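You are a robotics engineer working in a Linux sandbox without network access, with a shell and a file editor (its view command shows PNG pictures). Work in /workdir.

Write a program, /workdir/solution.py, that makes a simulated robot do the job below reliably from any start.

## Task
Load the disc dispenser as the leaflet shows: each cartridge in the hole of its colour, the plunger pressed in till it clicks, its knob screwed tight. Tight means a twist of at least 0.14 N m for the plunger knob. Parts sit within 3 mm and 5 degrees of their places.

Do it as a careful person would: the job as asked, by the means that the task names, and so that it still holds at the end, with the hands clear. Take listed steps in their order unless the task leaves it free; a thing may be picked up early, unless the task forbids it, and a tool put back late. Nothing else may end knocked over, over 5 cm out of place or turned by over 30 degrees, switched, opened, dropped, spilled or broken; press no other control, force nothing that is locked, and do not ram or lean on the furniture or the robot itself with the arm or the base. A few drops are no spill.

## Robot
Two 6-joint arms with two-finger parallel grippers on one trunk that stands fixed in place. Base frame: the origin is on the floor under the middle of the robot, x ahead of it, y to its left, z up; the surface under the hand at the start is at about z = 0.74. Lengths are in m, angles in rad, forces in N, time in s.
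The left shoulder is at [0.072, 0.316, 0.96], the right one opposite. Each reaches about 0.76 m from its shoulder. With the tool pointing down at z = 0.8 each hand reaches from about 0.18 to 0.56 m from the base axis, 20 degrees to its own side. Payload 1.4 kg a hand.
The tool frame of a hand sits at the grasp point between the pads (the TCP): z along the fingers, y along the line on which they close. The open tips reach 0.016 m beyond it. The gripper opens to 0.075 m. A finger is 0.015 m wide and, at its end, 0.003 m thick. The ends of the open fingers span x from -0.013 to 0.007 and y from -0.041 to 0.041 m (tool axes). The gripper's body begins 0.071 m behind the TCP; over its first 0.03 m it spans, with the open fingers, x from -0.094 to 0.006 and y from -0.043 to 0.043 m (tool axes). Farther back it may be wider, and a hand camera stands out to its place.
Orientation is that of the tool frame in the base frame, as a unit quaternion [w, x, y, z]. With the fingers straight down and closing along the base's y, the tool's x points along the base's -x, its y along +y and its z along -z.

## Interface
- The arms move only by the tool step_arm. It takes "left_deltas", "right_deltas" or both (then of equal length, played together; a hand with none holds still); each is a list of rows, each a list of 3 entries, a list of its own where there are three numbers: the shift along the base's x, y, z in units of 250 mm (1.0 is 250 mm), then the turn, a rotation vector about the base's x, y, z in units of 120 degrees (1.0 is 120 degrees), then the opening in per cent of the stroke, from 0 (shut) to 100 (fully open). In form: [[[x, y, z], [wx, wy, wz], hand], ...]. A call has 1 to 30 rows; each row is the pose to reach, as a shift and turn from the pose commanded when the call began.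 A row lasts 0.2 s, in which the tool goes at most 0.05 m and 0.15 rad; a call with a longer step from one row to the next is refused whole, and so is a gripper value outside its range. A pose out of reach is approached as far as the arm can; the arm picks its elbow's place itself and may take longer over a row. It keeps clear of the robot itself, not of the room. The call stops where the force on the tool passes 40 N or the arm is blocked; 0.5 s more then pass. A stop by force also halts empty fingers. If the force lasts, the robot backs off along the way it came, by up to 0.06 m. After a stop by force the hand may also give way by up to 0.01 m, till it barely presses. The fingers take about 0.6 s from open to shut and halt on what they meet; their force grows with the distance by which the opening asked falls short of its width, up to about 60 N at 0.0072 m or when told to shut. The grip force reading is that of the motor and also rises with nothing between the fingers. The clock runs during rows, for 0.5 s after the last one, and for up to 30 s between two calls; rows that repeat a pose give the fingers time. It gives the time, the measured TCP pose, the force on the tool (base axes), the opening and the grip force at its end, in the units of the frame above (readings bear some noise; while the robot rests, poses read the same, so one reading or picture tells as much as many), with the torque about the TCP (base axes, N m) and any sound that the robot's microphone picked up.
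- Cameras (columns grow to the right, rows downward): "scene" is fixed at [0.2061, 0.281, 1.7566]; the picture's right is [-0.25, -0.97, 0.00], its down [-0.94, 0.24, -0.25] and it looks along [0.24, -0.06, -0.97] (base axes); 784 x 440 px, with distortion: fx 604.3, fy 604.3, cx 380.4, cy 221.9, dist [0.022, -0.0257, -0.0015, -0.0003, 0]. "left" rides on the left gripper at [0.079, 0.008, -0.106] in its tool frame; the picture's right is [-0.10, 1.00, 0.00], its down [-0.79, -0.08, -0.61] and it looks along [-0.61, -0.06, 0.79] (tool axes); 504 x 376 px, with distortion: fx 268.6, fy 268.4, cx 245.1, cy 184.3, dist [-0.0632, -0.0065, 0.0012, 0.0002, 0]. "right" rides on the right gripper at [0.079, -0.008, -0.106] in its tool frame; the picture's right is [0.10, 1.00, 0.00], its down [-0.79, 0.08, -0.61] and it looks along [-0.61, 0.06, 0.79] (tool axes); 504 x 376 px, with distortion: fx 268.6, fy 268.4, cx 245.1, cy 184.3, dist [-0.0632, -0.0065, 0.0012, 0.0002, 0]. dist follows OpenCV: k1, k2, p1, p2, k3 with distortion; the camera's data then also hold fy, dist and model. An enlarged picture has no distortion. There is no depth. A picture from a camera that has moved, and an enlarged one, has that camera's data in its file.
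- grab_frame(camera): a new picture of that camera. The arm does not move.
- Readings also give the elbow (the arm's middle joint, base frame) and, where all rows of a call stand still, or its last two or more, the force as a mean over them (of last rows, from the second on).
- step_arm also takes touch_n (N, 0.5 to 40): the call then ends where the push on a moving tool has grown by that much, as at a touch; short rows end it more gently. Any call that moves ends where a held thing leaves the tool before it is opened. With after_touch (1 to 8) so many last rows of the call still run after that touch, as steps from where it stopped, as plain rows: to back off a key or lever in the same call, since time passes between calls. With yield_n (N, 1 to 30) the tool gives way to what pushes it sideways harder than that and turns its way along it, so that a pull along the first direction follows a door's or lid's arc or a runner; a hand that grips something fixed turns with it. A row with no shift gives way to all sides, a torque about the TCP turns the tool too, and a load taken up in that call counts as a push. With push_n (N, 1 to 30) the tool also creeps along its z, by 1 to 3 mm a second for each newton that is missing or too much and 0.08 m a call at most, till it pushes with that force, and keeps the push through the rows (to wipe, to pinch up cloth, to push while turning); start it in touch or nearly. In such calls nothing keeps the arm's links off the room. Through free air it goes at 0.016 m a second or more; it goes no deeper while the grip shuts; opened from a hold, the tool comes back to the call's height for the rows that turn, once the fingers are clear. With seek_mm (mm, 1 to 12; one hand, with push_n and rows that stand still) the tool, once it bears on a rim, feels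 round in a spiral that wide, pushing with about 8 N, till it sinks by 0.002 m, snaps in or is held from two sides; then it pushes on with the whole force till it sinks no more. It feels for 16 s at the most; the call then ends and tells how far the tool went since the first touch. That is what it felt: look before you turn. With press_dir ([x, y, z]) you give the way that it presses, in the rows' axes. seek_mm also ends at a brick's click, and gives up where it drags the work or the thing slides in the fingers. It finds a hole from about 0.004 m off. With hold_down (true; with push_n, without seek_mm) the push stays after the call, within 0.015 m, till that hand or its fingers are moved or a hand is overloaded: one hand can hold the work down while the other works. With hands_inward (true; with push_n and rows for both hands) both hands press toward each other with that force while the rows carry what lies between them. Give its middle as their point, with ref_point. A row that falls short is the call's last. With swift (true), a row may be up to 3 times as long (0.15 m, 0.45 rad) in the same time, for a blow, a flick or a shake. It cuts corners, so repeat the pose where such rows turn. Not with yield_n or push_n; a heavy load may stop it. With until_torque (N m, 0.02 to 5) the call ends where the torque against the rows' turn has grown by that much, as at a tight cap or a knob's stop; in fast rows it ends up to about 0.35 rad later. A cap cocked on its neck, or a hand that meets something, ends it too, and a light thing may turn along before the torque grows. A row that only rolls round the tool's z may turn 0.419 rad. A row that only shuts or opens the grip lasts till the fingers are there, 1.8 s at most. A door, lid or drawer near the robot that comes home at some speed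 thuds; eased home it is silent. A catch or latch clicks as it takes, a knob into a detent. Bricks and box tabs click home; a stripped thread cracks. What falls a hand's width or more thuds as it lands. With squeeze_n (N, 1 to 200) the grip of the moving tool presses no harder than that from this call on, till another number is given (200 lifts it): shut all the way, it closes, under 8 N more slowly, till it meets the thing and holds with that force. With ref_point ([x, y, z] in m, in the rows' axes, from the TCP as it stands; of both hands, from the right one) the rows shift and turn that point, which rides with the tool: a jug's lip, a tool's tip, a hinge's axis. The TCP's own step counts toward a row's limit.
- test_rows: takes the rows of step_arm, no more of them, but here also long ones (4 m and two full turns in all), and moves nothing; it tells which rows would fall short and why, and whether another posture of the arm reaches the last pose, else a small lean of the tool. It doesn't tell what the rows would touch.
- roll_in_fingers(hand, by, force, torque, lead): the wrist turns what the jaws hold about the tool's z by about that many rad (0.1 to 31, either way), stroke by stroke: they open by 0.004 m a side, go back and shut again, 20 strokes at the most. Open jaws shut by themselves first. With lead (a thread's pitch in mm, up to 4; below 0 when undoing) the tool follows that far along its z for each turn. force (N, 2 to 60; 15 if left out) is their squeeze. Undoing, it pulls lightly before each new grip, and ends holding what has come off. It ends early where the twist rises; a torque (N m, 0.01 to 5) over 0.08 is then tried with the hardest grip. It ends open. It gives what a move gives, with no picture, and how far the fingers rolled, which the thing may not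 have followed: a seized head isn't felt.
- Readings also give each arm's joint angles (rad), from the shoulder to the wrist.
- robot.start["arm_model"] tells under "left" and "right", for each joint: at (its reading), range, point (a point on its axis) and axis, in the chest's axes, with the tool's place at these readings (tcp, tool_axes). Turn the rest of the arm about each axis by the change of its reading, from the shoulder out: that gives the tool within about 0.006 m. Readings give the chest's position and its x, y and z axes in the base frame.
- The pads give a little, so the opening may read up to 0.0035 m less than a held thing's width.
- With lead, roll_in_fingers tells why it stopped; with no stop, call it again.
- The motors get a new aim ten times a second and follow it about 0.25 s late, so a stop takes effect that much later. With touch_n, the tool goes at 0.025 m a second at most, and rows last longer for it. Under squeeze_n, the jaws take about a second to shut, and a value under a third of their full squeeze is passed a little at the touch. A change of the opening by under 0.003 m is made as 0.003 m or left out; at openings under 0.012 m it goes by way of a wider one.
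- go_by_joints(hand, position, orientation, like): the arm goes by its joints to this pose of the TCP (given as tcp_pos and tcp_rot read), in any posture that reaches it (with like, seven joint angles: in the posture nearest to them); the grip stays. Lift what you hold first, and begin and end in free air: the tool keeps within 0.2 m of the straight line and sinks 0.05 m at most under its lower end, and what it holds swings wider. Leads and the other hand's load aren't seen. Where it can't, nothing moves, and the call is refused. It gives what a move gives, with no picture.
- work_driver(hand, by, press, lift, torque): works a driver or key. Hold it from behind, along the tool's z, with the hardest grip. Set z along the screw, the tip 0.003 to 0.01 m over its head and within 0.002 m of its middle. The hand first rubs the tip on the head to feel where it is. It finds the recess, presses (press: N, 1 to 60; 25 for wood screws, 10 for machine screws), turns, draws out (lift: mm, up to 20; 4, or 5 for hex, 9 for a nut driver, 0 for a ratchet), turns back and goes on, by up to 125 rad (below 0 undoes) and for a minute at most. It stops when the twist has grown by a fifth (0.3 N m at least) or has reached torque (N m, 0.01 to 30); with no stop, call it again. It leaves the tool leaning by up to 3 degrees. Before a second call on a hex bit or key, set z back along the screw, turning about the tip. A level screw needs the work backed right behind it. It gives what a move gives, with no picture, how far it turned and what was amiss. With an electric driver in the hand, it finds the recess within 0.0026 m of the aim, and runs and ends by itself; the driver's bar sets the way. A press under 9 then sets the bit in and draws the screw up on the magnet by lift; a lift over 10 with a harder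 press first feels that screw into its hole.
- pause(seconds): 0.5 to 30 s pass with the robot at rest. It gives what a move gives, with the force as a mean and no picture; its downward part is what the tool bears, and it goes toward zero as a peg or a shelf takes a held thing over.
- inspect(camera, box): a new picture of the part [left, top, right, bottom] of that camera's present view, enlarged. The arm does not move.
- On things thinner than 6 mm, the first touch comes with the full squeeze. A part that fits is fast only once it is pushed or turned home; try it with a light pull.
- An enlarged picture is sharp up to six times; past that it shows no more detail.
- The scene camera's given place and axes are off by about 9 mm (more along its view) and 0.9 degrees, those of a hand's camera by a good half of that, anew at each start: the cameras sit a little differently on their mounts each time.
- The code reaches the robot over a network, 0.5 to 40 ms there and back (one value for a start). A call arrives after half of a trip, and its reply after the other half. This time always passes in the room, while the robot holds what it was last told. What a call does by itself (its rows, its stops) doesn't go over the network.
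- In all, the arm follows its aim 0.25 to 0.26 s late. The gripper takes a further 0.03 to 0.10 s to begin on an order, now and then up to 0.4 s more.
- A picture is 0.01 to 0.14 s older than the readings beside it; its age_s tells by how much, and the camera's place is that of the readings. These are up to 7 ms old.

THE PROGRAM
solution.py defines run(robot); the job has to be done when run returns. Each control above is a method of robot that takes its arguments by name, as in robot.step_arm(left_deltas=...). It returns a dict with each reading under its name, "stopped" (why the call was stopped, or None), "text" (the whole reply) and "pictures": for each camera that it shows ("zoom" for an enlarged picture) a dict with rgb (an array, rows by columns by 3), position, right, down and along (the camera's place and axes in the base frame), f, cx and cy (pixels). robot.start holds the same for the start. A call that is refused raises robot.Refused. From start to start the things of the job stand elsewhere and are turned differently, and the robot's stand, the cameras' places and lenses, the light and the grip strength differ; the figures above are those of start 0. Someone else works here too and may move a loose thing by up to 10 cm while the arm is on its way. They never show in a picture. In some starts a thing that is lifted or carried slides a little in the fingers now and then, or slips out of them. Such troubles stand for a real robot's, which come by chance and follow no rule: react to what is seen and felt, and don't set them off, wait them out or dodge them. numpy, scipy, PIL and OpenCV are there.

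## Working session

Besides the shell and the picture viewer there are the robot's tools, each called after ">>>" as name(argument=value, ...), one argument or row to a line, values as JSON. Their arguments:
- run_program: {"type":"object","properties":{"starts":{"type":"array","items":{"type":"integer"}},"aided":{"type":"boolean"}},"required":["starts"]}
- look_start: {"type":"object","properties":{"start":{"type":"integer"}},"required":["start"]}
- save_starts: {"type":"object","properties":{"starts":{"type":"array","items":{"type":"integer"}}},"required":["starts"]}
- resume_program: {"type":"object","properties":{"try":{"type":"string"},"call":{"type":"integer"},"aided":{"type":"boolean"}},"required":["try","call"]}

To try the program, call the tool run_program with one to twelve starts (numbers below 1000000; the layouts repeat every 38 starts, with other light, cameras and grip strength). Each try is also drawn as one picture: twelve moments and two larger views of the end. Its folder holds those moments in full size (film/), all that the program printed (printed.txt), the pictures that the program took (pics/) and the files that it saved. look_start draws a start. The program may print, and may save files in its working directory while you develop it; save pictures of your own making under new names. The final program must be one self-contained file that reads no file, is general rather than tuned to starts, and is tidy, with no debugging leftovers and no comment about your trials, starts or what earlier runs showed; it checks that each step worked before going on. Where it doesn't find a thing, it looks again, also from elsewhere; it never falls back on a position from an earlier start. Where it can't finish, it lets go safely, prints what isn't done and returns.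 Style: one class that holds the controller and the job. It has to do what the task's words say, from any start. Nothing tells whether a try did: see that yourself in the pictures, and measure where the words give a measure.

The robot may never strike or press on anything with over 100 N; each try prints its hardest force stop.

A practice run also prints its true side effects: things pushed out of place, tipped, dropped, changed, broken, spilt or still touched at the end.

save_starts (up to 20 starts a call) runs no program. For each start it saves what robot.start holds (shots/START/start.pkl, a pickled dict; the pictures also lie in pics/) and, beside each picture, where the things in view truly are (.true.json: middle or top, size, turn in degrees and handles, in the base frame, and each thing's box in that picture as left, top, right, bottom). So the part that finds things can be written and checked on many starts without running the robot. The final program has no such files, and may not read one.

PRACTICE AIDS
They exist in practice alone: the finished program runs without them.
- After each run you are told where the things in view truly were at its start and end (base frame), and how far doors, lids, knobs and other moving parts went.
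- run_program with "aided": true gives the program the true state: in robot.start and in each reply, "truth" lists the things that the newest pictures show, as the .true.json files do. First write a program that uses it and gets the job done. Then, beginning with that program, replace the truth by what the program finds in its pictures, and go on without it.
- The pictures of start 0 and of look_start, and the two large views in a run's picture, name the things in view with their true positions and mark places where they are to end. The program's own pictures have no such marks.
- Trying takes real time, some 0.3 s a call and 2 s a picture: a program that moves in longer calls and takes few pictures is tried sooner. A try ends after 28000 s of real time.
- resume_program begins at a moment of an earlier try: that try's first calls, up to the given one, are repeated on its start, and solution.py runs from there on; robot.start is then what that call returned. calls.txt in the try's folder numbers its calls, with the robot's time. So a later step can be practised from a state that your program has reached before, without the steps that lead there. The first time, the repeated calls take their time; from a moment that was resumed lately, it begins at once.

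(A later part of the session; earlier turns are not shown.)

```bash
cd /workdir && head -c 28000 src/c.py
```

```text
def hand_points(opening):
    """Points on the fingers, the gripper's body and its camera (tool frame), each with the room it should have."""
    fingers = [[x, side * (opening / 2 + out * (0.003 + 0.2 * back)), 0.016 - back, 0.005]
               for back in np.linspace(0, 0.08, 11) for x in np.linspace(-0.007 - back, 0.006, 2 + int(back / 0.012))
               for side in (-1, 1) for out in (0, 1)]
    housing = [[x, y, -0.071, 0.015] for x in np.linspace(-0.094, 0.006, 6) for y in np.linspace(-0.043, 0.043, 5)]
    camera = [[x, y, z, 0.025] for x in (0.04, 0.07, 0.1) for y in (-0.02, 0, 0.02) for z in (-0.13, -0.1)]
    return np.array(fingers + housing + camera)


def clearance(points, posts):
    """How far points are from the table and from upright posts (x, y, radius, top); negative inside them."""
    aside = np.linalg.norm(points[..., None, :2] - posts[:, :2], axis=-1) - posts[:, 2]
    above = points[..., None, 2] - posts[:, 3]
    apart = np.hypot(np.maximum(aside, 0), np.maximum(above, 0)) + np.minimum(np.maximum(aside, above), 0)
    return np.minimum(apart.min(-1, initial=1), points[..., 2] - TABLE)


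def grasp_pose(name, p, R, tool_R):
    return p - R[:, 2] * SHAPES[name].hold - tool_R @ PAD, tool_R


def bearing(hand, point):
    line = point - shoulder(hand)
    return np.arctan2(line[1], line[0])


class Loader:
    def __init__(self, robot):
        self.robot = robot
        self.state = dict(robot.start)
        self.lens = {name: dict(raw) for name, raw in robot.start["pictures"].items()}
        self.aim, self.mount, self.offset, self.drag, self.bias, self.opening = {}, {}, {}, {}, {}, {}
        for hand in SIDE:
            self.aim[hand] = self.motors(hand)
            self.offset[hand], self.bias[hand] = np.zeros(6), np.zeros(6)
            self.drag[hand] = np.array([6, 22, 14, 12, 11, 12]) / 1000
            self.opening[hand] = STROKE
            p, R = self.tool(hand)
            raw = self.lens[hand]
            axes = np.array([raw["right"], raw["down"], raw["along"]]).T
            self.mount[hand] = R.T @ (raw["position"] - p), turn(rotvec(R.T @ axes))
        self.calibrated, self.parked = set(), set()
        self.poses, self.stands, self.placed = {}, {}, []
        self.hand, self.held, self.heard = "left", None, ""

    # Moving an arm

    def motors(self, hand):
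        j, side = self.state[hand + "_joint angles"], SIDE[hand]
        return np.array([-side * j[0], j[1], j[3], j[4], side * (j[5] - np.pi / 2), side * j[6]])

    def tool(self, hand=None):
        hand = hand or self.hand
        return forward(hand, self.motors(hand) + self.offset[hand])

    def width(self):
        return self.state[self.hand + "_width"]

    def command(self, aims, **options):
        hand, rows = self.hand, []
        self.parked.discard(hand)
        for aim in aims:
            last = rows[-1] if rows else self.aim[hand]
            (p0, R0), (p1, R1) = forward(hand, last), forward(hand, aim)
            count = int(max(np.linalg.norm(p1 - p0) / 0.045, np.linalg.norm(rotvec(R1 @ R0.T)) / 0.135)) + 1
            rows += list(np.linspace(last, aim, count + 1)[1:])
        for chunk in np.array_split(rows, (len(rows) + 29) // 30):
            p0, R0 = forward(hand, self.aim[hand])
            deltas = [[((p - p0) / 0.25).tolist(), (rotvec(R @ R0.T) / np.radians(120)).tolist(),
                       float(100 * self.opening[hand] / STROKE)] for p, R in (forward(hand, q) for q in chunk)]
            reply = self.robot.step_arm(**{hand + "_deltas": deltas}, **options)
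            self.state.update(reply)
            self.heard += reply.get("heard") or ""
            self.aim[hand] = chunk[-1]
            if reply["stopped"]:
                self.aim[hand] = self.motors(hand)
                return False
        return True

    def drive(self, path, learn=True, push=0, **options):
        hand = self.hand
        path = np.vstack([self.motors(hand), path])
        lead = np.clip(np.diff(path, axis=0) * (len(path) - 1) / 0.002, -1, 1)
        centres = path + self.bias[hand]
        if push:
            centres -= [push * jacobian(hand, q, forward(hand, q)[0])[2] / STIFFNESS for q in path + self.offset[hand]]
        aims = centres[1:] + lead * self.drag[hand]
        first = centres[0] + 0.8 * lead[0] * self.drag[hand]
        rest = centres[-1] + 0.4 * lead[-1] * self.drag[hand]
        if not self.command([first, *aims, aims[-1], aims[-1], rest], **options):
            return False
        if learn:
            short = np.clip(path[-1] - self.motors(hand), -0.01, 0.01) * (np.abs(lead[-1]) == 1)
            self.bias[hand] += 0.2 * short
            self.drag[hand] = np.clip(self.drag[hand] + 0.2 * short * lead[-1], 0.002, 0.045)
        return True

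    def move(self, p, R=None, pace=0.03, **options):
        """Take the TCP to a pose, sweeping round the shoulder."""
        hand, (p0, R0) = self.hand, self.tool()
        R = R0 if R is None else R
        sweep = bearing(hand, p) - bearing(hand, p0)
        end, swing = shoulder(hand) + about(2, -sweep) @ (p - shoulder(hand)), rotvec(about(2, -sweep) @ R @ R0.T)
        count = int(max(np.linalg.norm(p - p0) / pace, np.linalg.norm(rotvec(R @ R0.T)) / 0.11)) + 2
        shares = np.linspace(0, 1, count + 1)[1:]
        shares = 0.5 * shares + 0.25 * (1 - np.cos(np.pi * shares))
        path = [inverse(hand, p0 + s * (end - p0), turn(s * swing) @ R0) + [s * sweep, 0, 0, 0, 0, 0] for s in shares]
        return self.drive(path - self.offset[hand], **options)

    def swivel(self, centre, angle, sink=0.0, step=0.12, **options):
        """Turn the hand about the upright through a point."""
        p, R = self.tool()
        shares = np.linspace(0, 1, int(abs(angle) / step) + 3)[1:]
        path = [inverse(self.hand, centre + about(2, s * angle) @ (p - centre) - s * sink * UP, about(2, s * angle) @ R)
                for s in shares]
        return self.drive(path - self.offset[self.hand], learn=False, **options)

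    def nudge(self, change, **options):
        return self.drive([self.motors(self.hand) + change], **options)

    def press(self, force):
        return self.nudge(np.zeros(6), learn=False, push=force)

    def rise(self, height=CLEAR, **options):
        p = self.tool()[0]
        return p[2] > height - 0.008 or self.move(np.r_[p[:2], height], **options)

    def grip(self, opening, force=None):
        self.opening[self.hand] = opening
        self.command([self.aim[self.hand]] * 3, **({"squeeze_n": force} if force else {}))

    def park(self):
        if self.hand not in self.parked:
            self.rise()
            self.move(np.array([0.24, 0.46 * SIDE[self.hand], 0.99]), attitude(0, 0))
            self.parked.add(self.hand)

    def use(self, hand):
        if hand != self.hand:
            self.park()
            self.hand = hand

    # Seeing

    def camera(self, name):
        raw = self.lens[name]
        if name in SIDE:
            p, R = self.tool(name)
            p, R = p + R @ self.mount[name][0], R @ self.mount[name][1]
        else:
            p, R = raw["position"], np.array([raw["right"], raw["down"], raw["along"]]).T
        return {"p": p, "R": R, "f": raw["f"], "centre": np.array([raw["cx"], raw["cy"]])}

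    def look(self, points, margin, name=None):
        name = name or self.hand
        camera = self.camera(name)
        points = np.atleast_2d(points)
        uv = project(camera, points)
        pad = margin * camera["f"] / np.maximum((points - camera["p"]) @ camera["R"][:, 2:], 0.05)
        size = np.array(self.lens[name]["rgb"].shape[1::-1])
        low = np.clip((uv - pad).min(0), 0, size - 40)
        high = np.clip((uv + pad).max(0), low + 40, size)
        raw = self.robot.inspect(camera=name, box=[int(v) for v in (*low, *high)])["pictures"]["zoom"]
        return develop(raw, camera["p"], camera["R"])

    def target(self, name):
        """Where a part's top belongs."""
        p, R = self.poses["body"]
        return p + R @ (UP * SHAPES[name].seat + (hole_place(name) if name in RINGS else 0)), R

    def posts(self, without):
        """The things on the table as upright posts: x, y, radius and top."""
        posts = list(self.stands.values())
        for name, pose in self.poses.items():
            p, R = self.target(name) if name in self.placed else pose
            if name == without or (self.held and name == self.held[0]):
                continue
            if name == "body":
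                posts.append([*p[:2], 0.054, p[2]])
            elif name == "plunger" and R[2, 2] > 0.9:
                posts += [[*p[:2], 0.004, p[2]], [*p[:2], 0.011, p[2] - 0.011]]
            else:
                shape, slant = SHAPES[name], np.hypot(*R[:2, 2])
                spots = p - np.linspace(0, shape.length, 1 + int(8 * slant))[:, None] * R[:, 2]
                posts += [[x, y, shape.radius, z + shape.radius * slant] for x, y, z in spots]
        return np.reshape(posts, (-1, 4))

    def fit(self, pic, name, p, R, spread):
        """Fit a thing's outline, leaving out what the fingers and the other things hide."""
        posts, (tool_p, tool_R), gap = self.posts(name), self.tool(), self.width() / 2 - 0.0006

        def hidden(points):
            sight = pic["p"] - points
            sight /= np.linalg.norm(sight, axis=1, keepdims=True)
            lines = points[:, None] + sight[:, None] * np.arange(0.001, 0.09, 0.004)[:, None]
            x, y, z = np.moveaxis((lines - tool_p) @ tool_R, -1, 0)
            fingers = (x < 0.008) & (x > z - 0.026) & (z < 0.017) & (np.abs(y) > gap) & (np.abs(y) < gap + 0.007 - 0.2 * z)
            return (fingers | (clearance(lines, posts) < 0)).any(1)

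        outline = body_outline if name == "body" else lambda eye: solid_outline(profile_of(name), eye)
        result = fit_outline({**pic, "hidden": hidden}, p, R, outline, spread)
        self.note(name, {**pic, "hidden": hidden}, result, outline)
        return result

    def see_tips(self):
        p, R = self.tool()
        gap = np.array([0, self.width() + 0.0031, 0])
        tips = np.array([TIP - gap / 2, TIP + gap / 2])
        pic = self.look(p + tips @ R.T, 0.02)
        seen = spot_tips(pic, project(pic, p + tips @ R.T))
        if seen is None:
            return None
        rays = ray(pic, seen) @ R
        rays *= np.linalg.lstsq(np.c_[-rays[0], rays[1]], gap, rcond=None)[0][:, None]
        return (tips - rays).mean(0) if np.linalg.norm(rays[1] - rays[0] - gap) < 0.002 else None

    def see_body(self, radius=0.015, near=None):
        near = self.poses["body"][0] if near is None else near
        pic = self.look(near, 0.045 + radius)
        spread = leeway([4, 4, 3], [1, 1, 2]) if self.hand in self.calibrated else leeway([6, 6, 12], [4, 4, 3])
        for p, R in spot_body(pic, near, radius, 2):
            p, R, share = self.fit(pic, "body", p, R, spread)
            if share > 0.4:
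                self.poses["body"] = p, R
                return True
        return False

    def see_part(self, name, radius=0.0, pose=None, least=0.3):
        p, R = pose or self.poses[name]
        pic = self.look([p, p - R[:, 2] * SHAPES[name].length], SHAPES[name].radius + 0.008 + radius)
        for p, R in spot_upright(pic, name, p, radius, 2) if radius else [(p, R)]:
            p, R, share = self.fit(pic, name, p, R, leeway([2.5, 2.5, 2], [1, 1, 0]))
            if share > least:
                self.poses[name] = p, R
                return True
        return False

    def held_pose(self):
        p, R = self.tool()
        return p + R @ self.held[1], R @ self.held[2]

    def take_hold(self, name):
        (p, R), (tool_p, tool_R) = self.poses[name], self.tool()
        self.held = name, tool_R.T @ (p - tool_p) * [1, 0, 1], tool_R.T @ R

    def see_held(self):
        name, (p, R), (tool_p, tool_R) = self.held[0], self.held_pose(), self.tool()
        if self.width() < 1.2 * SHAPES[name].radius:
            raise RuntimeError(f"the {name} part is not in the fingers")
        pic = self.look([p, p - R[:, 2] * SHAPES[name].length], SHAPES[name].radius + 0.01)
        fits = [self.fit(pic, name, p, R, leeway([wide, 0.5, wide], [0.5, wide, 0], tool_R)) for wide in (1, 5)]
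        p, R, share = fits[fits[1][2] > fits[0][2] + 0.05]
        if share < 0.25:
            raise RuntimeError(f"the {name} part is not seen in the fingers")
        self.held = name, tool_R.T @ (p - tool_p), tool_R.T @ R

    # Finding things

    def view(self, point, swing=0.0, pitch=0.45, away=0.22, height=CLEAR):
        """Bring the hand's camera to look at a point, from as near that direction as the arm allows."""
        for ease in np.arange(0, 1.01, 0.05):
            R = attitude(bearing(self.hand, point) + swing * (1 - ease), pitch + ease * (0.9 - pitch))
            sight = R @ [-0.35, 0, 0.94]
            p = point - sight * max(away, 0.15 / -sight[2]) - R @ self.mount[self.hand][0]
            p[2] = max(p[2], height)
            if self.strain(self.hand, p, R) < 10:
                self.rise(height)
                return self.move(p, R)
        return False

    def nearer_hand(self, point):
        return min(SIDE, key=lambda hand: np.linalg.norm(point - shoulder(hand)) - 0.08 * (hand == self.hand))

    def find_body(self):
        """Find the body anywhere on the table: by the hand's camera as it stands, by the scene camera, by looking round."""
        if "body" in self.poses and self.see_body(0.12):
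            return
        middle, height = np.array([0.48, 0, TOP]), self.tool()[0][2] if self.held else CLEAR
        leads = [p for p, _ in spot_body(self.look(middle, 0.5, "scene"), middle, 0.45, 3)]
        for point in leads + [np.array([x, y, TOP]) for x, y in LOOKOUTS]:
            if not self.held:
                self.use(self.nearer_hand(point))
            if self.view(point, away=0.28, height=height) and self.see_body(0.14, point):
                return
        raise RuntimeError("the dispenser body was not found")

    def search(self, names):
        """Look for parts round where they were last seen, then all over the table."""
        missing = list(names)
        leads = [self.poses[name][0][:2] for name in names[:1] if name in self.poses]
        for name in names:
            self.poses.pop(name, None)
            self.stands.pop(name, None)
        lookouts = sorted(LOOKOUTS[:4], key=lambda xy: -xy[1] * SIDE[self.hand]) + LOOKOUTS[4:]
        for swing in (0, 0.8, -0.8):
            for x, y in leads + lookouts:
                point = np.array([x, y, 0.78])
                self.use(self.nearer_hand(point))
                self.opening[self.hand] = STROKE
                if not self.view(point, swing, away=0.33):
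                    continue
                pic = self.look(point, 0.3)
                self.wide(pic)
                for name in list(missing):
                    for pose in spot_upright(pic, name, np.array([x, y, SHAPES[name].standing]), 0.22, 3):
                        if self.see_part(name, 0.012, pose, 0.5):
                            missing.remove(name)
                            if name != "knob":
                                self.stands[name] = [*self.poses[name][0][:2], 0.028, 0.775]
                            break
                if names[0] not in missing and (len(names) < len(ORDER) or not missing):
                    return
            if names[0] not in missing:
                return
        raise RuntimeError(f"the {names[0]} part was not found")

    def fit_arm(self, sightings):
        hand, (mount_p, mount_R) = self.hand, self.mount[self.hand]

        def mount(x):
            return TIP + x[6:9] + turn(x[9:]) @ (mount_p - TIP), turn(x[9:]) @ mount_R

        def bodies(x):
            camera_p, camera_R = mount(x)
            for q, p, R in sightings:
                tool_p, tool_R = forward(hand, q + x[:6])
                yield tool_p + tool_R @ (camera_p + camera_R @ p), tool_R @ camera_R @ R

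        def misses(x):
            found = list(bodies(x))
            level = [[(p[2] - TOP) / 0.001, *(R[:2, 2] / 0.003)] for p, R in found]
            still = [[*((p1 - p0)[:2] / 0.0015), rotvec(R1 @ R0.T)[2] / 0.005]
                     for (p0, R0), (p1, R1) in zip(found, found[1:])]
            return np.r_[np.ravel(level), np.ravel(still), x[:6] / 0.03, x[6:9] / 0.0005, x[9:] / 0.007]

        result = least_squares(misses, np.zeros(12), loss="soft_l1", x_scale=0.01)
        result = least_squares(misses, result.x, loss="cauchy", f_scale=2, x_scale=0.01)
        self.say('cal', hand, len(sightings), np.degrees(result.x[:6]).round(1), (result.x[6:9] * 1000).round(1), np.degrees(result.x[9:]).round(2), 'res', np.abs(result.fun[:-12]).max().round(1), np.std(result.fun[:-12]).round(2))
        self.offset[hand], self.mount[hand] = result.x[:6], mount(result.x)
        self.poses["body"] = list(bodies(result.x))[-1]
        self.calibrated.add(hand)

    def calibrate(self):
        sightings, mounts = [], []
        views = [(0.9, 0.5), (0.45, 0.15), (0, 0.7), (-0.45, 0.15), (-0.9, 0.5), (0, 0.3), (0.7, 0.7), (-0.7, 0.7)]
        for swing, pitch in views:
            near = np.r_[self.poses["body"][0][:2], TOP]
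            if not self.view(near, swing, pitch):
                continue
            if self.see_body(0.05, near) or self.see_body(0.13, near):
                camera, (p, R) = self.camera(self.hand), self.poses["body"]
                sightings.append((self.motors(self.hand), camera["R"].T @ (p - camera["p"]), camera["R"].T @ R))
            mounts += [mount for mount in [self.see_tips()] if mount is not None]
            if len(sightings) >= 5 and len(mounts) >= 2:
                break
        if len(sightings) < 3 or not mounts:
            raise RuntimeError(f"the {self.hand} arm could not be calibrated")
        self.mount[self.hand] = np.median(mounts, 0), self.mount[self.hand][1]
        self.fit_arm(sightings)

    # Planning

    def strain(self, hand, p, R):
        """0 for a pose well within the arm's reach, 10 at its limit and far more beyond."""
        q = inverse(hand, p, R) - self.offset[hand]
        spare = np.minimum(q - JOINT_LOW, JOINT_HIGH - q).min()
        return 10 * max(1 - spare / 0.4, 0) ** 3 + 1000 * (spare < 0)

    def best_grasp(self, hand, name, p, R, pitch):
        """The cheapest way round to hold a part at a pose and to lift it from there: its cost and the tool's attitude."""
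        points, posts, lift = hand_points(SHAPES[name].opening), self.posts(name), self.carry_lift(name, p)
        best = 1e4, 0, None
        for swing in np.radians(np.arange(-100, 101, 10)):
            tool_p, tool_R = grasp_pose(name, p, R, attitude(bearing(hand, p) + swing, pitch))
            cost = swing ** 2 + max(self.strain(hand, tool_p + z * UP, tool_R) for z in (0, lift))
            if cost < min(best[0], 1000):
                tight = (1 - clearance(tool_p + points[:, :3] @ tool_R.T, posts) / points[:, 3]).max()
                best = min(best, (cost + 10 * max(tight, 0) ** 2 + 1000 * (tight > 0.8), swing, tool_R))
        return best[0], best[2]

    def carry_lift(self, name, p):
        return max((0.905 if name == "knob" else 0.878) + SHAPES[name].length - p[2], 0.02)

    def plan(self, name):
        ways = []
        for hand in SIDE:
            for pitch in np.radians(np.arange(5, 61, 5)):
                (here, tool_R), (there, _) = [self.best_grasp(hand, name, *pose, pitch) for pose in (self.poses[name], self.target(name))]
                ways.append((here + there + 6 * (pitch - 0.4) ** 2 + 0.5 * (hand != self.hand), hand, pitch, tool_R))
        return min(ways, key=lambda way: way[0])

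    # Handling parts

    def pick(self, name, tool_R):
        shape = SHAPES[name]
        self.rise()
        self.opening[self.hand] = shape.opening
        p = grasp_pose(name, *self.poses[name], tool_R)[0]
        self.move(np.r_[p[:2], CLEAR], tool_R)
        if not self.see_part(name, 0.025):
            return False
        for height in (0.028, 0, 0, 0):
            self.move(grasp_pose(name, *self.poses[name], tool_R)[0] + height * UP, tool_R, pace=0.02)
            if not self.see_part(name):
                return False
            miss = grasp_pose(name, *self.poses[name], tool_R)[0] - self.tool()[0]
            if np.linalg.norm(miss) < 0.0025:
                break
        self.grip(0, shape.squeeze)
        self.take_hold(name)
        self.see_held()
        self.say('  gripped', (miss * 1000).round(1), self.width(), self.lean())
        p, lift = self.tool()[0], self.carry_lift(name, self.poses[name][0])
        self.move(p + min(lift, 0.045) * UP, pace=0.012)
        self.see_held()
        self.rise(p[2] + lift)
        self.see_held()
        self.say('  lifted', self.lean())
        return True

    def bring(self, pitch):
        name = self.held[0]
        for _ in range(3):
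            p, R = self.target(name)
            cost, tool_R = self.best_grasp(self.hand, name, p, R, pitch)
            if cost >= 1000:
                raise RuntimeError("the dispenser body is out of reach")
            self.move(grasp_pose(name, p, R, tool_R)[0] + self.carry_lift(name, p) * UP, tool_R)
            self.see_held()
            if not self.see_body(0.03):
                self.find_body()
            if np.linalg.norm(self.target(name)[0] - p) < 0.02:
                break
        self.say('  over', self.lean())

    def shortfall(self, name, p, R):
        """From a part's lower end to where that end belongs."""
        goal_p, goal_R = self.target(name)
        return goal_p - p - (goal_R - R)[:, 2] * SHAPES[name].length

    def present(self, height, **options):
        """Hold the part upright, that far above its place."""
        (p, R), (tool_p, tool_R) = self.held_pose(), self.tool()
        axis = np.cross(R[:, 2], UP)
        swing = turn(axis * np.arccos(min(R[2, 2], 1)) / (np.linalg.norm(axis) + 1e-9))
        return self.move(self.target(self.held[0])[0] + height * UP + swing @ (tool_p - p), swing @ tool_R, **options)

    def mouth_error(self):
        self.see_held()
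        if not self.see_body():
            raise RuntimeError("the dispenser body is not where it was")
        return self.shortfall(self.held[0], *self.held_pose()) + SHAPES[self.held[0]].mouth * UP

    def enter(self):
        """Bring the held part's lower end into its hole, or onto the stud."""
        hand, shape = self.hand, SHAPES[self.held[0]]
        for _ in range(4):
            self.present(shape.mouth + 0.006, pace=0.012)
            for trims in range(7, -1, -1):
                error, (p, R) = self.mouth_error(), self.held_pose()
                J = jacobian(hand, self.motors(hand) + self.offset[hand], p - R[:, 2] * shape.length)[:3]
                change = np.linalg.solve(J[:, [1, 3, 4]], error)
                miss = np.linalg.norm(J[:2, 3:5] @ change[1:])
                if miss < 0.001 or not trims:
                    break
                self.nudge(np.r_[0, 0, 0, change[1:], 0])
            self.nudge(np.r_[0, (error[2] - 0.007) / J[2, 1], 0, 0, 0, 0], learn=False)
            error = self.mouth_error()
            self.say('  entered', 7 - trims, round(miss * 1000, 1), (error * 1000).round(1), self.lean())
            if error[2] > 0.002 and np.linalg.norm(error[:2]) < 0.004:
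                return
        raise RuntimeError(f"the {self.held[0]} part did not go in")

    def let_go(self):
        name = self.held[0]
        self.poses[name], self.held = self.held_pose(), None
        self.grip(2 * SHAPES[name].radius + 0.011)

    def offset_from_place(self, name):
        """See how far a part that was let go lies from its place."""
        if not (self.see_body() and self.see_part(name, pose=self.target(name))):
            raise RuntimeError(f"the {name} part is not seen in its place")
        return self.poses[name][0] - self.target(name)[0]

    def seat_cartridge(self):
        self.present(0.02, pace=0.01, learn=False)
        for _ in range(3):
            self.mouth_error()
            self.present(-0.003, pace=0.006, learn=False)
            if self.mouth_error()[2] > SHAPES[self.held[0]].mouth - 0.002:
                break
            self.press(5)
        self.let_go()

    def seat_plunger(self):
        self.heard = ""
        self.present(0.025, pace=0.01, learn=False)
        self.mouth_error()
        self.present(0.008, pace=0.006, learn=False)
        for force in range(6, 34, 3):
            self.press(force)
            if "snap" in self.heard or "click" in self.heard:
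                break
        self.say('  pressed', force, self.heard)
        self.press(force)
        self.press(0)
        self.let_go()

    def room_to_swivel(self, p, R, centre, way):
        angle = 0.0
        while angle < 2.6 and self.strain(self.hand, centre + about(2, way * (angle + 0.05)) @ (p - centre), about(2, way * (angle + 0.05)) @ R) < 6:
            angle += 0.05
        return angle

    def body_heading(self):
        R = self.poses["body"][1]
        return np.arctan2(R[1, 0], R[0, 0])

    def screw_knob(self):
        for stroke in range(60):
            centre, R0, body_R = self.held_pose()[0], self.tool()[1], self.poses["body"][1]
            gap = (centre - self.target("knob")[0])[2]
            angle = self.room_to_swivel(*self.tool(), centre, -1)
            self.press(6)
            free = self.swivel(centre, -angle, angle / (2 * np.pi) * 0.00125, 0.1 if gap > 0.0025 else 0.06, push=6, until_torque=0.15)
            done, m = -rotvec(self.tool()[1] @ R0.T)[2], self.state[self.hand + "_moment"]
            self.press(0)
            self.let_go()
            if not (self.see_body() and self.see_part("knob")):
                raise RuntimeError("the knob did not stay on the stud")
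            off = self.poses["knob"][0] - self.target("knob")[0]
            self.say('  stroke', stroke, round(angle, 2), round(done, 2), m, (off * 1000).round(1), 'body turned %.1f' % np.degrees(rotvec(self.poses["body"][1] @ body_R.T)[2]))
            if not free and off[2] < 0.002:
                return
            centre = np.r_[self.target("knob")[0][:2], self.poses["knob"][0][2]]
            self.swivel(centre, self.room_to_swivel(*self.tool(), centre, 1))
            for _ in range(3):
                self.see_part("knob")
                p, R = grasp_pose("knob", self.poses["knob"][0], np.eye(3), self.tool()[1])
                if np.linalg.norm(p - self.tool()[0]) < 0.002:
                    break
                self.move(p)
            self.grip(0, 30)
            self.take_hold("knob")
            self.see_body()

    def install(self, name):
        for _ in range(6):
            if name not in self.poses:
                self.search([name])
            cost, hand, pitch, tool_R = self.plan(name)
            self.say(name, 'plan', round(cost, 1), hand, round(np.degrees(pitch)))
            if cost >= 1000:
                raise RuntimeError(f"the {name} part is out of reach")
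            self.use(hand)
            if not self.pick(name, tool_R):
                self.say('  not where it was')
                self.rise()
                self.search([other for other in ORDER[ORDER.index(name):] if other == name or {other, name} <= set(RINGS)])
                continue
            self.bring(pitch)
            if name == "knob":
                centre = self.held_pose()[0]
                self.swivel(centre, min(self.room_to_swivel(*self.tool(), centre, 1), 1.2))
                self.see_body()
            self.enter()
            {"plunger": self.seat_plunger, "knob": self.screw_knob}.get(name, self.seat_cartridge)()
            self.rise(self.tool()[0][2] + 0.035, pace=0.015)
            off = self.offset_from_place(name)
            self.say('  placed', (off * 1000).round(1))
            if np.linalg.norm(off) < 0.003:
                self.placed.append(name)
                return
        raise RuntimeError(f"the {name} part co
```

```bash
cd /workdir && tail -c +28001 src/c.py; cat src/dev.py; cat dev/show.py
```

```text
uld not be put in place")

    def load(self):
        try:
            for hand in SIDE:
                self.use(hand)
            self.park()
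            self.find_body()
            for hand in sorted(SIDE, key=lambda hand: hand != self.hand):
                self.use(hand)
                self.calibrate()
            self.search(ORDER)
            for name in ORDER:
                self.install(name)
        except RuntimeError as trouble:
            print("Not done:", ", ".join(name for name in ORDER if name not in self.placed), "-", trouble)
            self.look(self.tool()[0], 0.5)
        self.park()


import pickle, time
np.set_printoptions(precision=4, suppress=True, linewidth=170)
class Tap:
    def __init__(self, robot, say):
        self.r, self.start, self.Refused, self.n, self.say = robot, robot.start, robot.Refused, 0, say
    def __getattr__(self, name):
        def call(**kw):
            r = getattr(self.r, name)(**kw); self.n += 1
            if name != 'inspect':
                with open('texts.txt', 'a') as f: f.write('## %d %s %s\n%s\n' % (self.n, name, {k: (len(v) if k.endswith('deltas') else v) for k, v in kw.items()}, r['text']))
            odd = {k: v for k, v in r.items() if v and not k.startswith(('left', 'right', 'chest', 'clock', 'text', 'pictures', 'truth')) and 'times' not in k}
            if odd: self.say('    REPLY', self.n, odd)
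            return r
        return call
class Dev(Loader):
    def __init__(self, robot):
        self.count = 0
        super().__init__(Tap(robot, self.say))
    def say(self, *a):
        with open('say.txt', 'a') as f: print('%4.0f' % self.state['clock'], *a, file=f)
    def dump(self, e, pic):
        e.update(jpg=cv2.imencode('.jpg', np.clip(pic['image'], 0, 255).astype(np.uint8), [1, 92])[1], tool=self.tool(), width=self.width(), held=self.held, call=self.robot.n, hand=self.hand, **{k: pic[k] for k in ('p', 'R', 'f', 'centre')})
        with open('log.pkl', 'ab') as f: pickle.dump(e, f)
        self.count += 1
    def note(self, name, pic, result, outline):
        p, R, q = result
        self.dump(dict(tag='%s %.2f t%.0f' % (name, q, self.state['clock']), name=name, uv=outline_lines(pic, p, R, outline)[0].astype(np.float32), pose=(p, R), q=q), pic)
        if q < .35: self.say('    low #%d %s %.2f' % (self.count - 1, name, q))
    def wide(self, pic):
        self.dump(dict(tag='wide t%.0f' % self.state['clock'], name='wide', uv=np.zeros((0, 2))), pic); self.say('    wide #%d' % (self.count - 1))
    def lean(self):
        p, R = self.held_pose()
        return 'top %s lean %s #%d' % ((self.held[1] * 1000).round(1), np.degrees(R[:2, 2]).round(1), self.count - 1)
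def run(robot):
    t = time.time(); x = Dev(robot); x.load()
    x.say('end', 'real %.0f cpu %.0f' % (time.time() - t, time.process_time()), {h: ((x.bias[h] * 1000).round(), (x.drag[h] * 1000).round()) for h in SIDE})
import pickle,numpy as np,cv2,sys
def load(run):
    L=[]
    with open(run+'/log.pkl','rb') as f:
        while True:
            try: L.append(pickle.load(f))
            except EOFError: return L
if __name__=='__main__':
    L=load(sys.argv[1])
    idx=eval(sys.argv[2]) if len(sys.argv)>2 else range(len(L));sc=float(sys.argv[3]) if len(sys.argv)>3 else 1
    ims=[]
    for i in idx:
        im=(255*(cv2.imdecode(L[i]['jpg'],1)[...,::-1]/255.)**.75).astype(np.uint8);H,W=im.shape[:2]
        im=cv2.resize(im,(int(504*sc),int(376*sc)),interpolation=cv2.INTER_AREA)
        for u,v in (L[i]['uv']+.5)*[504*sc/W,376*sc/H]:
            if 0<=u<im.shape[1] and 0<=v<im.shape[0]: im[int(v),int(u)]=(255,0,255)
        if W==504: im=im[::-1,::-1]
        im=im.copy();cv2.putText(im,f"{i} {L[i]['tag']}",(5,15),0,.5,(0,0,255),1);ims.append(im)
    n=int(3/sc)
    while len(ims)%n and len(ims)>n: ims.append(ims[0]*0)
    cv2.imwrite('v/a.png',np.vstack([np.hstack(ims[i:i+n]) for i in range(0,len(ims),n)]))
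```

```bash
cd /workdir && ls runs/016_start0 runs/016_start0/film | head -40; for s in 0 1 2 4; do echo == $s; grep -v 'low #\|REPLY' runs/016_start$s/say.txt | cut -c1-170 | head -70; done
```

```text
runs/016_start0:
calls.txt
film
film.png
log.pkl
pics
printed.txt
say.txt
solution.py
texts.txt

runs/016_start0/film:
00_0s.png
01_26s.png
02_54s.png
03_70s.png
04_96s.png
05_121s.png
06_154s.png
07_194s.png
08_242s.png
09_283s.png
10_355s.png
11_416s.png
== 0
  26 cal left 5 [-0.  -0.3  0.7  2.3  1.5  0.4] [ 0.1 -0.1 -0.2] [ 0.1  -0.46  0.02] res 2.2 0.75
  54 cal right 7 [ 0.   0.5 -0.4 -2.7 -5.3 -1.8] [ 0.2  0.1 -0.1] [-0.06 -0.4   0.02] res 2.2 0.7
  59     wide #13
  62     wide #21
  67     wide #38
  78     wide #64
  78 green plan 0.0 left 25
  88   gripped [-1.1 -1.1 -0.4] 0.0127 top [-3.4 -0.5 -3.8] lean [-0.3 -0.1] #75
  93   lifted top [-2.8 -0.5 -4.4] lean [0.6 0. ] #79
  98   over top [-3.  -0.4 -4.3] lean [ 0.3 -0.1] #85
 107   entered 2 0.9 [-0.2 -0.   7.6] top [-3.3 -0.5 -3.9] lean [ 1.4 -0.6] #97
 116   placed [ 2.  -1.  -1.7]
 116 yellow plan 0.0 left 25
 128   gripped [ 0.8 -0.1 -0.6] 0.0127 top [-5.7 -0.5 -2.5] lean [ 0.  -0.6] #110
 133   lifted top [-5.9 -0.5 -2.3] lean [ 0.5 -0.5] #114
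 136   over top [-6.2 -0.5 -2.1] lean [-0.3 -0.4] #117
 143   entered 1 1.0 [-0.2  0.3  4.7] top [-6.4 -0.6 -1.8] lean [ 1.1 -0.7] #126
 152   placed [ 1.4 -0.8 -1.4]
 152 red plan 0.0 left 20
 164   gripped [-0.2 -0.8  1. ] 0.0127 top [-4.5 -0.5 -4.9] lean [ 0.5 -0.3] #139
 168   lifted top [-4.9 -0.6 -4.4] lean [ 1.5 -0.1] #143
 172   over top [-4.7 -0.6 -4.6] lean [ 0.4 -0.1] #146
 178   entered 1 0.6 [-0.6 -0.1  5.2] top [-4.7 -0.6 -4.7] lean [ 1.1 -0.5] #155
 187   placed [ 1.6 -0.7 -1.5]
 187 purple plan 0.0 left 25
 198   gripped [-0.2 -0.5 -0.1] 0.0127 top [-4.9 -0.5 -3.6] lean [ 0.6 -0.5] #168
 203   lifted top [-4.8 -0.7 -3.7] lean [ 1.1 -0.6] #172
 206   over top [-4.8 -0.7 -3.7] lean [ 0.6 -0.8] #175
 212   entered 1 0.9 [-0.2  0.2  7.7] top [-4.7 -0.7 -3.8] lean [ 0.9 -0.6] #184
 221   placed [ 1.8 -1.1 -1.5]
 221 orange plan 0.1 left 25
 233   gripped [ 0.4 -0.9  1. ] 0.0127 top [-6.  -0.4 -4.3] lean [0.2 0.1] #197
 238   lifted top [-5.8 -0.4 -4.4] lean [0.7 0.1] #201
 242   over top [-5.7 -0.5 -4.7] lean [-0.3  0.1] #204
 250   entered 2 0.8 [0.  0.6 6.1] top [-5.5 -0.5 -4.7] lean [0.7 0.1] #216
 259   placed [ 1.1 -1.  -1.6]
 259 blue plan 0.0 left 25
 270   gripped [-0.4  0.   0.3] 0.0127 top [-5.  -0.5 -4.1] lean [ 0.6 -0.7] #229
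 275   lifted top [-4.7 -0.7 -4.6] lean [ 0.6 -1. ] #233
 278   over top [-4.7 -0.7 -4.6] lean [-0.4 -0.8] #236
 285   entered 1 0.4 [-0.3  0.2  6.2] top [-4.7 -0.7 -4.6] lean [ 0.6 -0.9] #245
 294   placed [ 1.4 -1.4 -1.8]
 294 plunger plan 0.5 left 40
 299   not where it was
 301     wide #254
 301 plunger plan 0.3 left 35
 304   not where it was
 306     wide #258
 310     wide #264
 314     wide #271
 314 plunger plan 0.3 left 35
 317   not where it was
 320     wide #275
 324     wide #282
 327     wide #288
 327 plunger plan 0.3 left 35
 330   not where it was
 333     wide #292
 333 plunger plan 0.3 left 35
 336   not where it was
 338     wide #296
 342     wide #303
 346     wide #309
 346 plunger plan 0.3 left 35
 355   gripped [-0.1  0.2  1.4] 0.0204 top [-15.5  -0.2 -15.3] lean [ 1.3 -0.9] #315
 360   lifted top [-14.8  -0.7 -13.9] lean [ 0.6 -0.8] #319
 363   over top [-15.   -0.7 -15.4] lean [-0.4 -0.3] #322
 377   entered 5 0.1 [ 0.4 -0.2  1.9] top [-12.5  -0.3 -17.3] lean [-0.6  0.8] #343
 381   entered 0 0.9 [ 2.  -1.2  1.9] top [-12.4  -0.3 -17.5] lean [ 1.2 -0.4] #349
 389   entered 2 0.6 [-1.   0.5  2.2] top [-12.5  -0.3 -17.5] lean [ 0.8 -0.2] #361
== 1
  23 cal right 5 [-0.2 -0.2  0.  -2.9  1.  -0.5] [ 0.1 -0.1  0. ] [ 0.38 -0.35  0.1 ] res 4.0 1.41
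  43 cal left 5 [-0.2 -0.8  1.2 -0.6 -0.8 -1.3] [ 0.1 -0.  -0.2] [-0.13 -0.16  0.06] res 3.8 1.45
  47     wide #11
  52     wide #21
  61     wide #28
  65     wide #33
  65 green plan 1.3 right 50
  69   not where it was
  79     wide #35
  79 green plan 1.3 left 50
  83   not where it was
  85     wide #42
  85 green plan 1.5 left 50
  89   not where it was
  92     wide #52
  92 green plan 1.4 left 50
  95   not where it was
  98     wide #59
  98 green plan 1.4 left 50
 102   not where it was
 104     wide #66
 104 green plan 1.4 left 50
 108   not where it was
 110     wide #73
 115 end real 95 cpu 12 {'left': (array([ 1., -1., -1., -3., -1., -0.]), array([ 5., 18., 14., 15., 11., 10.])), 'right': (array([ 0.,  0.,  4., -6., -2., -1.]), array([ 
== 2
  26 cal right 5 [-0.  -0.1  0.8  0.  -2.  -3.3] [ 0.  0. -0.] [ 0.06 -0.    0.09] res 2.6 0.91
  50 cal left 5 [ 0.   0.2 -0.1 -2.1  1.4  1.4] [ 0.1  0.1 -0.1] [ 0.16  0.21 -0.11] res 1.7 0.66
  54     wide #11
  58     wide #23
  68     wide #31
  72     wide #43
  72 green plan 0.5 left 25
  87   gripped [-0.6 -0.   1.1] 0.0128 top [-6.6 -0.3 -5.3] lean [ 0.1 -0.6] #51
  92   lifted top [-6.5 -0.3 -5.4] lean [ 1.8 -0.9] #55
  96   over top [-6.5 -0.2 -5.4] lean [-0.3  0.2] #58
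 102   entered 1 0.8 [ 0.  -0.4  2.7] top [-6.3 -0.2 -5.7] lean [ 0.1 -0.2] #67
 111   placed [ 1.2 -0.9 -1.2]
 111 yellow plan 0.0 left 25
 124   gripped [-0.4 -1.5  0.7] 0.0128 top [-5.4 -0.3 -4.1] lean [0.3 0.3] #80
 129   lifted top [-5.4 -0.2 -4.2] lean [-0.1  0.5] #84
 133   over top [-5.4 -0.2 -4.1] lean [0.3 0.9] #87
 139   entered 1 0.4 [-0.1 -0.1  5.4] top [-5.3 -0.2 -4.2] lean [0.7 0. ] #96
 148   placed [ 0.9 -0.3 -0.8]
 148 red plan 0.1 left 25
 165   gripped [-0.1 -0.3  0.7] 0.0128 top [-5.5 -0.3 -4. ] lean [ 0.1 -0.7] #111
 170   lifted top [-5.4 -0.3 -4.1] lean [-0.2 -0.7] #115
 173   over top [-5.4 -0.4 -4.1] lean [ 0.2 -0.6] #118
 181   entered 2 0.9 [0.1 0.3 4. ] top [-5.4 -0.3 -4.1] lean [ 0.4 -0.5] #130
 190   placed [ 1.1 -1.1 -1.2]
 190 purple plan 0.1 left 25
 202   gripped [ 0.3 -0.4 -0.2] 0.0126 top [-5.5 -0.3 -3. ] lean [ 0.2 -0.4] #143
 207   lifted top [-5.4 -0.4 -3. ] lean [ 0.1 -0.4] #147
 210   over top [-5.4 -0.2 -3.1] lean [ 0.6 -0.8] #150
 216   entered 1 0.6 [-0.1  0.   3.1] top [-5.5 -0.3 -3. ] lean [ 0.4 -0.4] #159
 225   placed [ 0.6 -0.9 -1.3]
 225 orange plan 0.0 left 25
 237   gripped [-0.  -1.9  1. ] 0.0128 top [-5.8 -0.4 -4.3] lean [0.2 0.3] #172
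 242   lifted top [-5.5 -0.3 -4.5] lean [0.3 0.4] #176
 246   over top [-5.6 -0.2 -4.4] lean [0.1 0.3] #179
 256   entered 3 0.9 [-0.1  0.1  4.4] top [-5.8 -0.2 -4.2] lean [ 0.2 -0.7] #194
 265   placed [ 0.7 -0.5 -1.3]
 265 blue plan 0.2 left 30
 276   gripped [ 0.5 -0.7 -0.8] 0.0128 top [-6.1 -0.3 -2. ] lean [ 0.3 -0.4] #207
 281   lifted top [-5.9 -0.3 -2.3] lean [-0.1 -0.2] #211
 284   over top [-6.  -0.3 -2.3] lean [-0.2 -0.3] #214
 293   entered 2 0.2 [0.  0.3 7.9] top [-6.  -0.2 -2.2] lean [ 0.5 -0.8] #226
 301   placed [ 1.  -0.8 -1.3]
 301 plunger plan 0.5 right 25
 319   gripped [-1.8  1.1  1.1] 0.0204 top [-11.1   0.2 -17.1] lean [1.1 0.2] #239
 324   lifted top [-11.5   0.2 -16.4] lean [1.3 0. ] #243
 327   over top [ -9.7  -0.1 -18.1] lean [ 0.  -0.9] #246
 345   entered 7 3.5 [2.9 2.  2.5] top [-19.6   1.1 -10.6] lean [7.9 7. ] #273
 370   pressed 33 
 382 end real 337 cpu 29 {'left': (array([ 0., -1., -3., -0., -1., -1.]), array([ 6., 23., 12., 13., 11., 13.])), 'right': (array([ 2., -7., -6., -1.,  1., -1.]), array([
== 4
  23 cal right 5 [-0.  -0.2  0.7  0.3  0.4  2.9] [-0.1 -0.1 -0.1] [ 0.12  0.14 -0.06] res 2.1 0.82
  48 cal left 5 [ 0.1  4.4 -6.   8.7  0.9 -0.1] [-0.1 -0.   0.4] [ 0.35 -0.32  0.01] res 6.3 1.86
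  51     wide #13
  58     wide #52
  69     wide #68
  72     wide #74
  75     wide #79
  82     wide #83
  82 green plan 0.0 left 25
  96   gripped [-1.8 -1.7  3. ] 0.0129 top [-5.8 -0.3 -6.4] lean [0.4 0.9] #91
 101   lifted top [-5.4 -0.1 -6.9] lean [0.4 0.5] #95
 104   over top [-5.5  0.  -6.8] lean [0.8 0.9] #98
 118   entered 5 0.4 [ 0.6 -0.1  1. ] top [-5.2 -0.  -7.2] lean [0.  0.9] #119
 131   entered 5 0.9 [ 0.9 -1.1  1.2] top [-5.3 -0.1 -7.1] lean [ 0.2 -0.2] #140
 142   entered 4 0.8 [ 0.5 -1.   0.8] top [-5.3 -0.1 -7.1] lean [ 0.3 -0.2] #158
 153   entered 4 0.7 [ 2.1 -2.8  0.5] top [-5.3 -0.1 -7.1] lean [ 0.3 -0.3] #176
 161 end real 159 cpu 20 {'left': (array([ -8.,  -7.,   7., -10., -17.,  -4.]), array([12., 28., 21., 14., 15., 12.])), 'right': (array([-0.,  0., -1.,  2., -0.,  0.]), a
```

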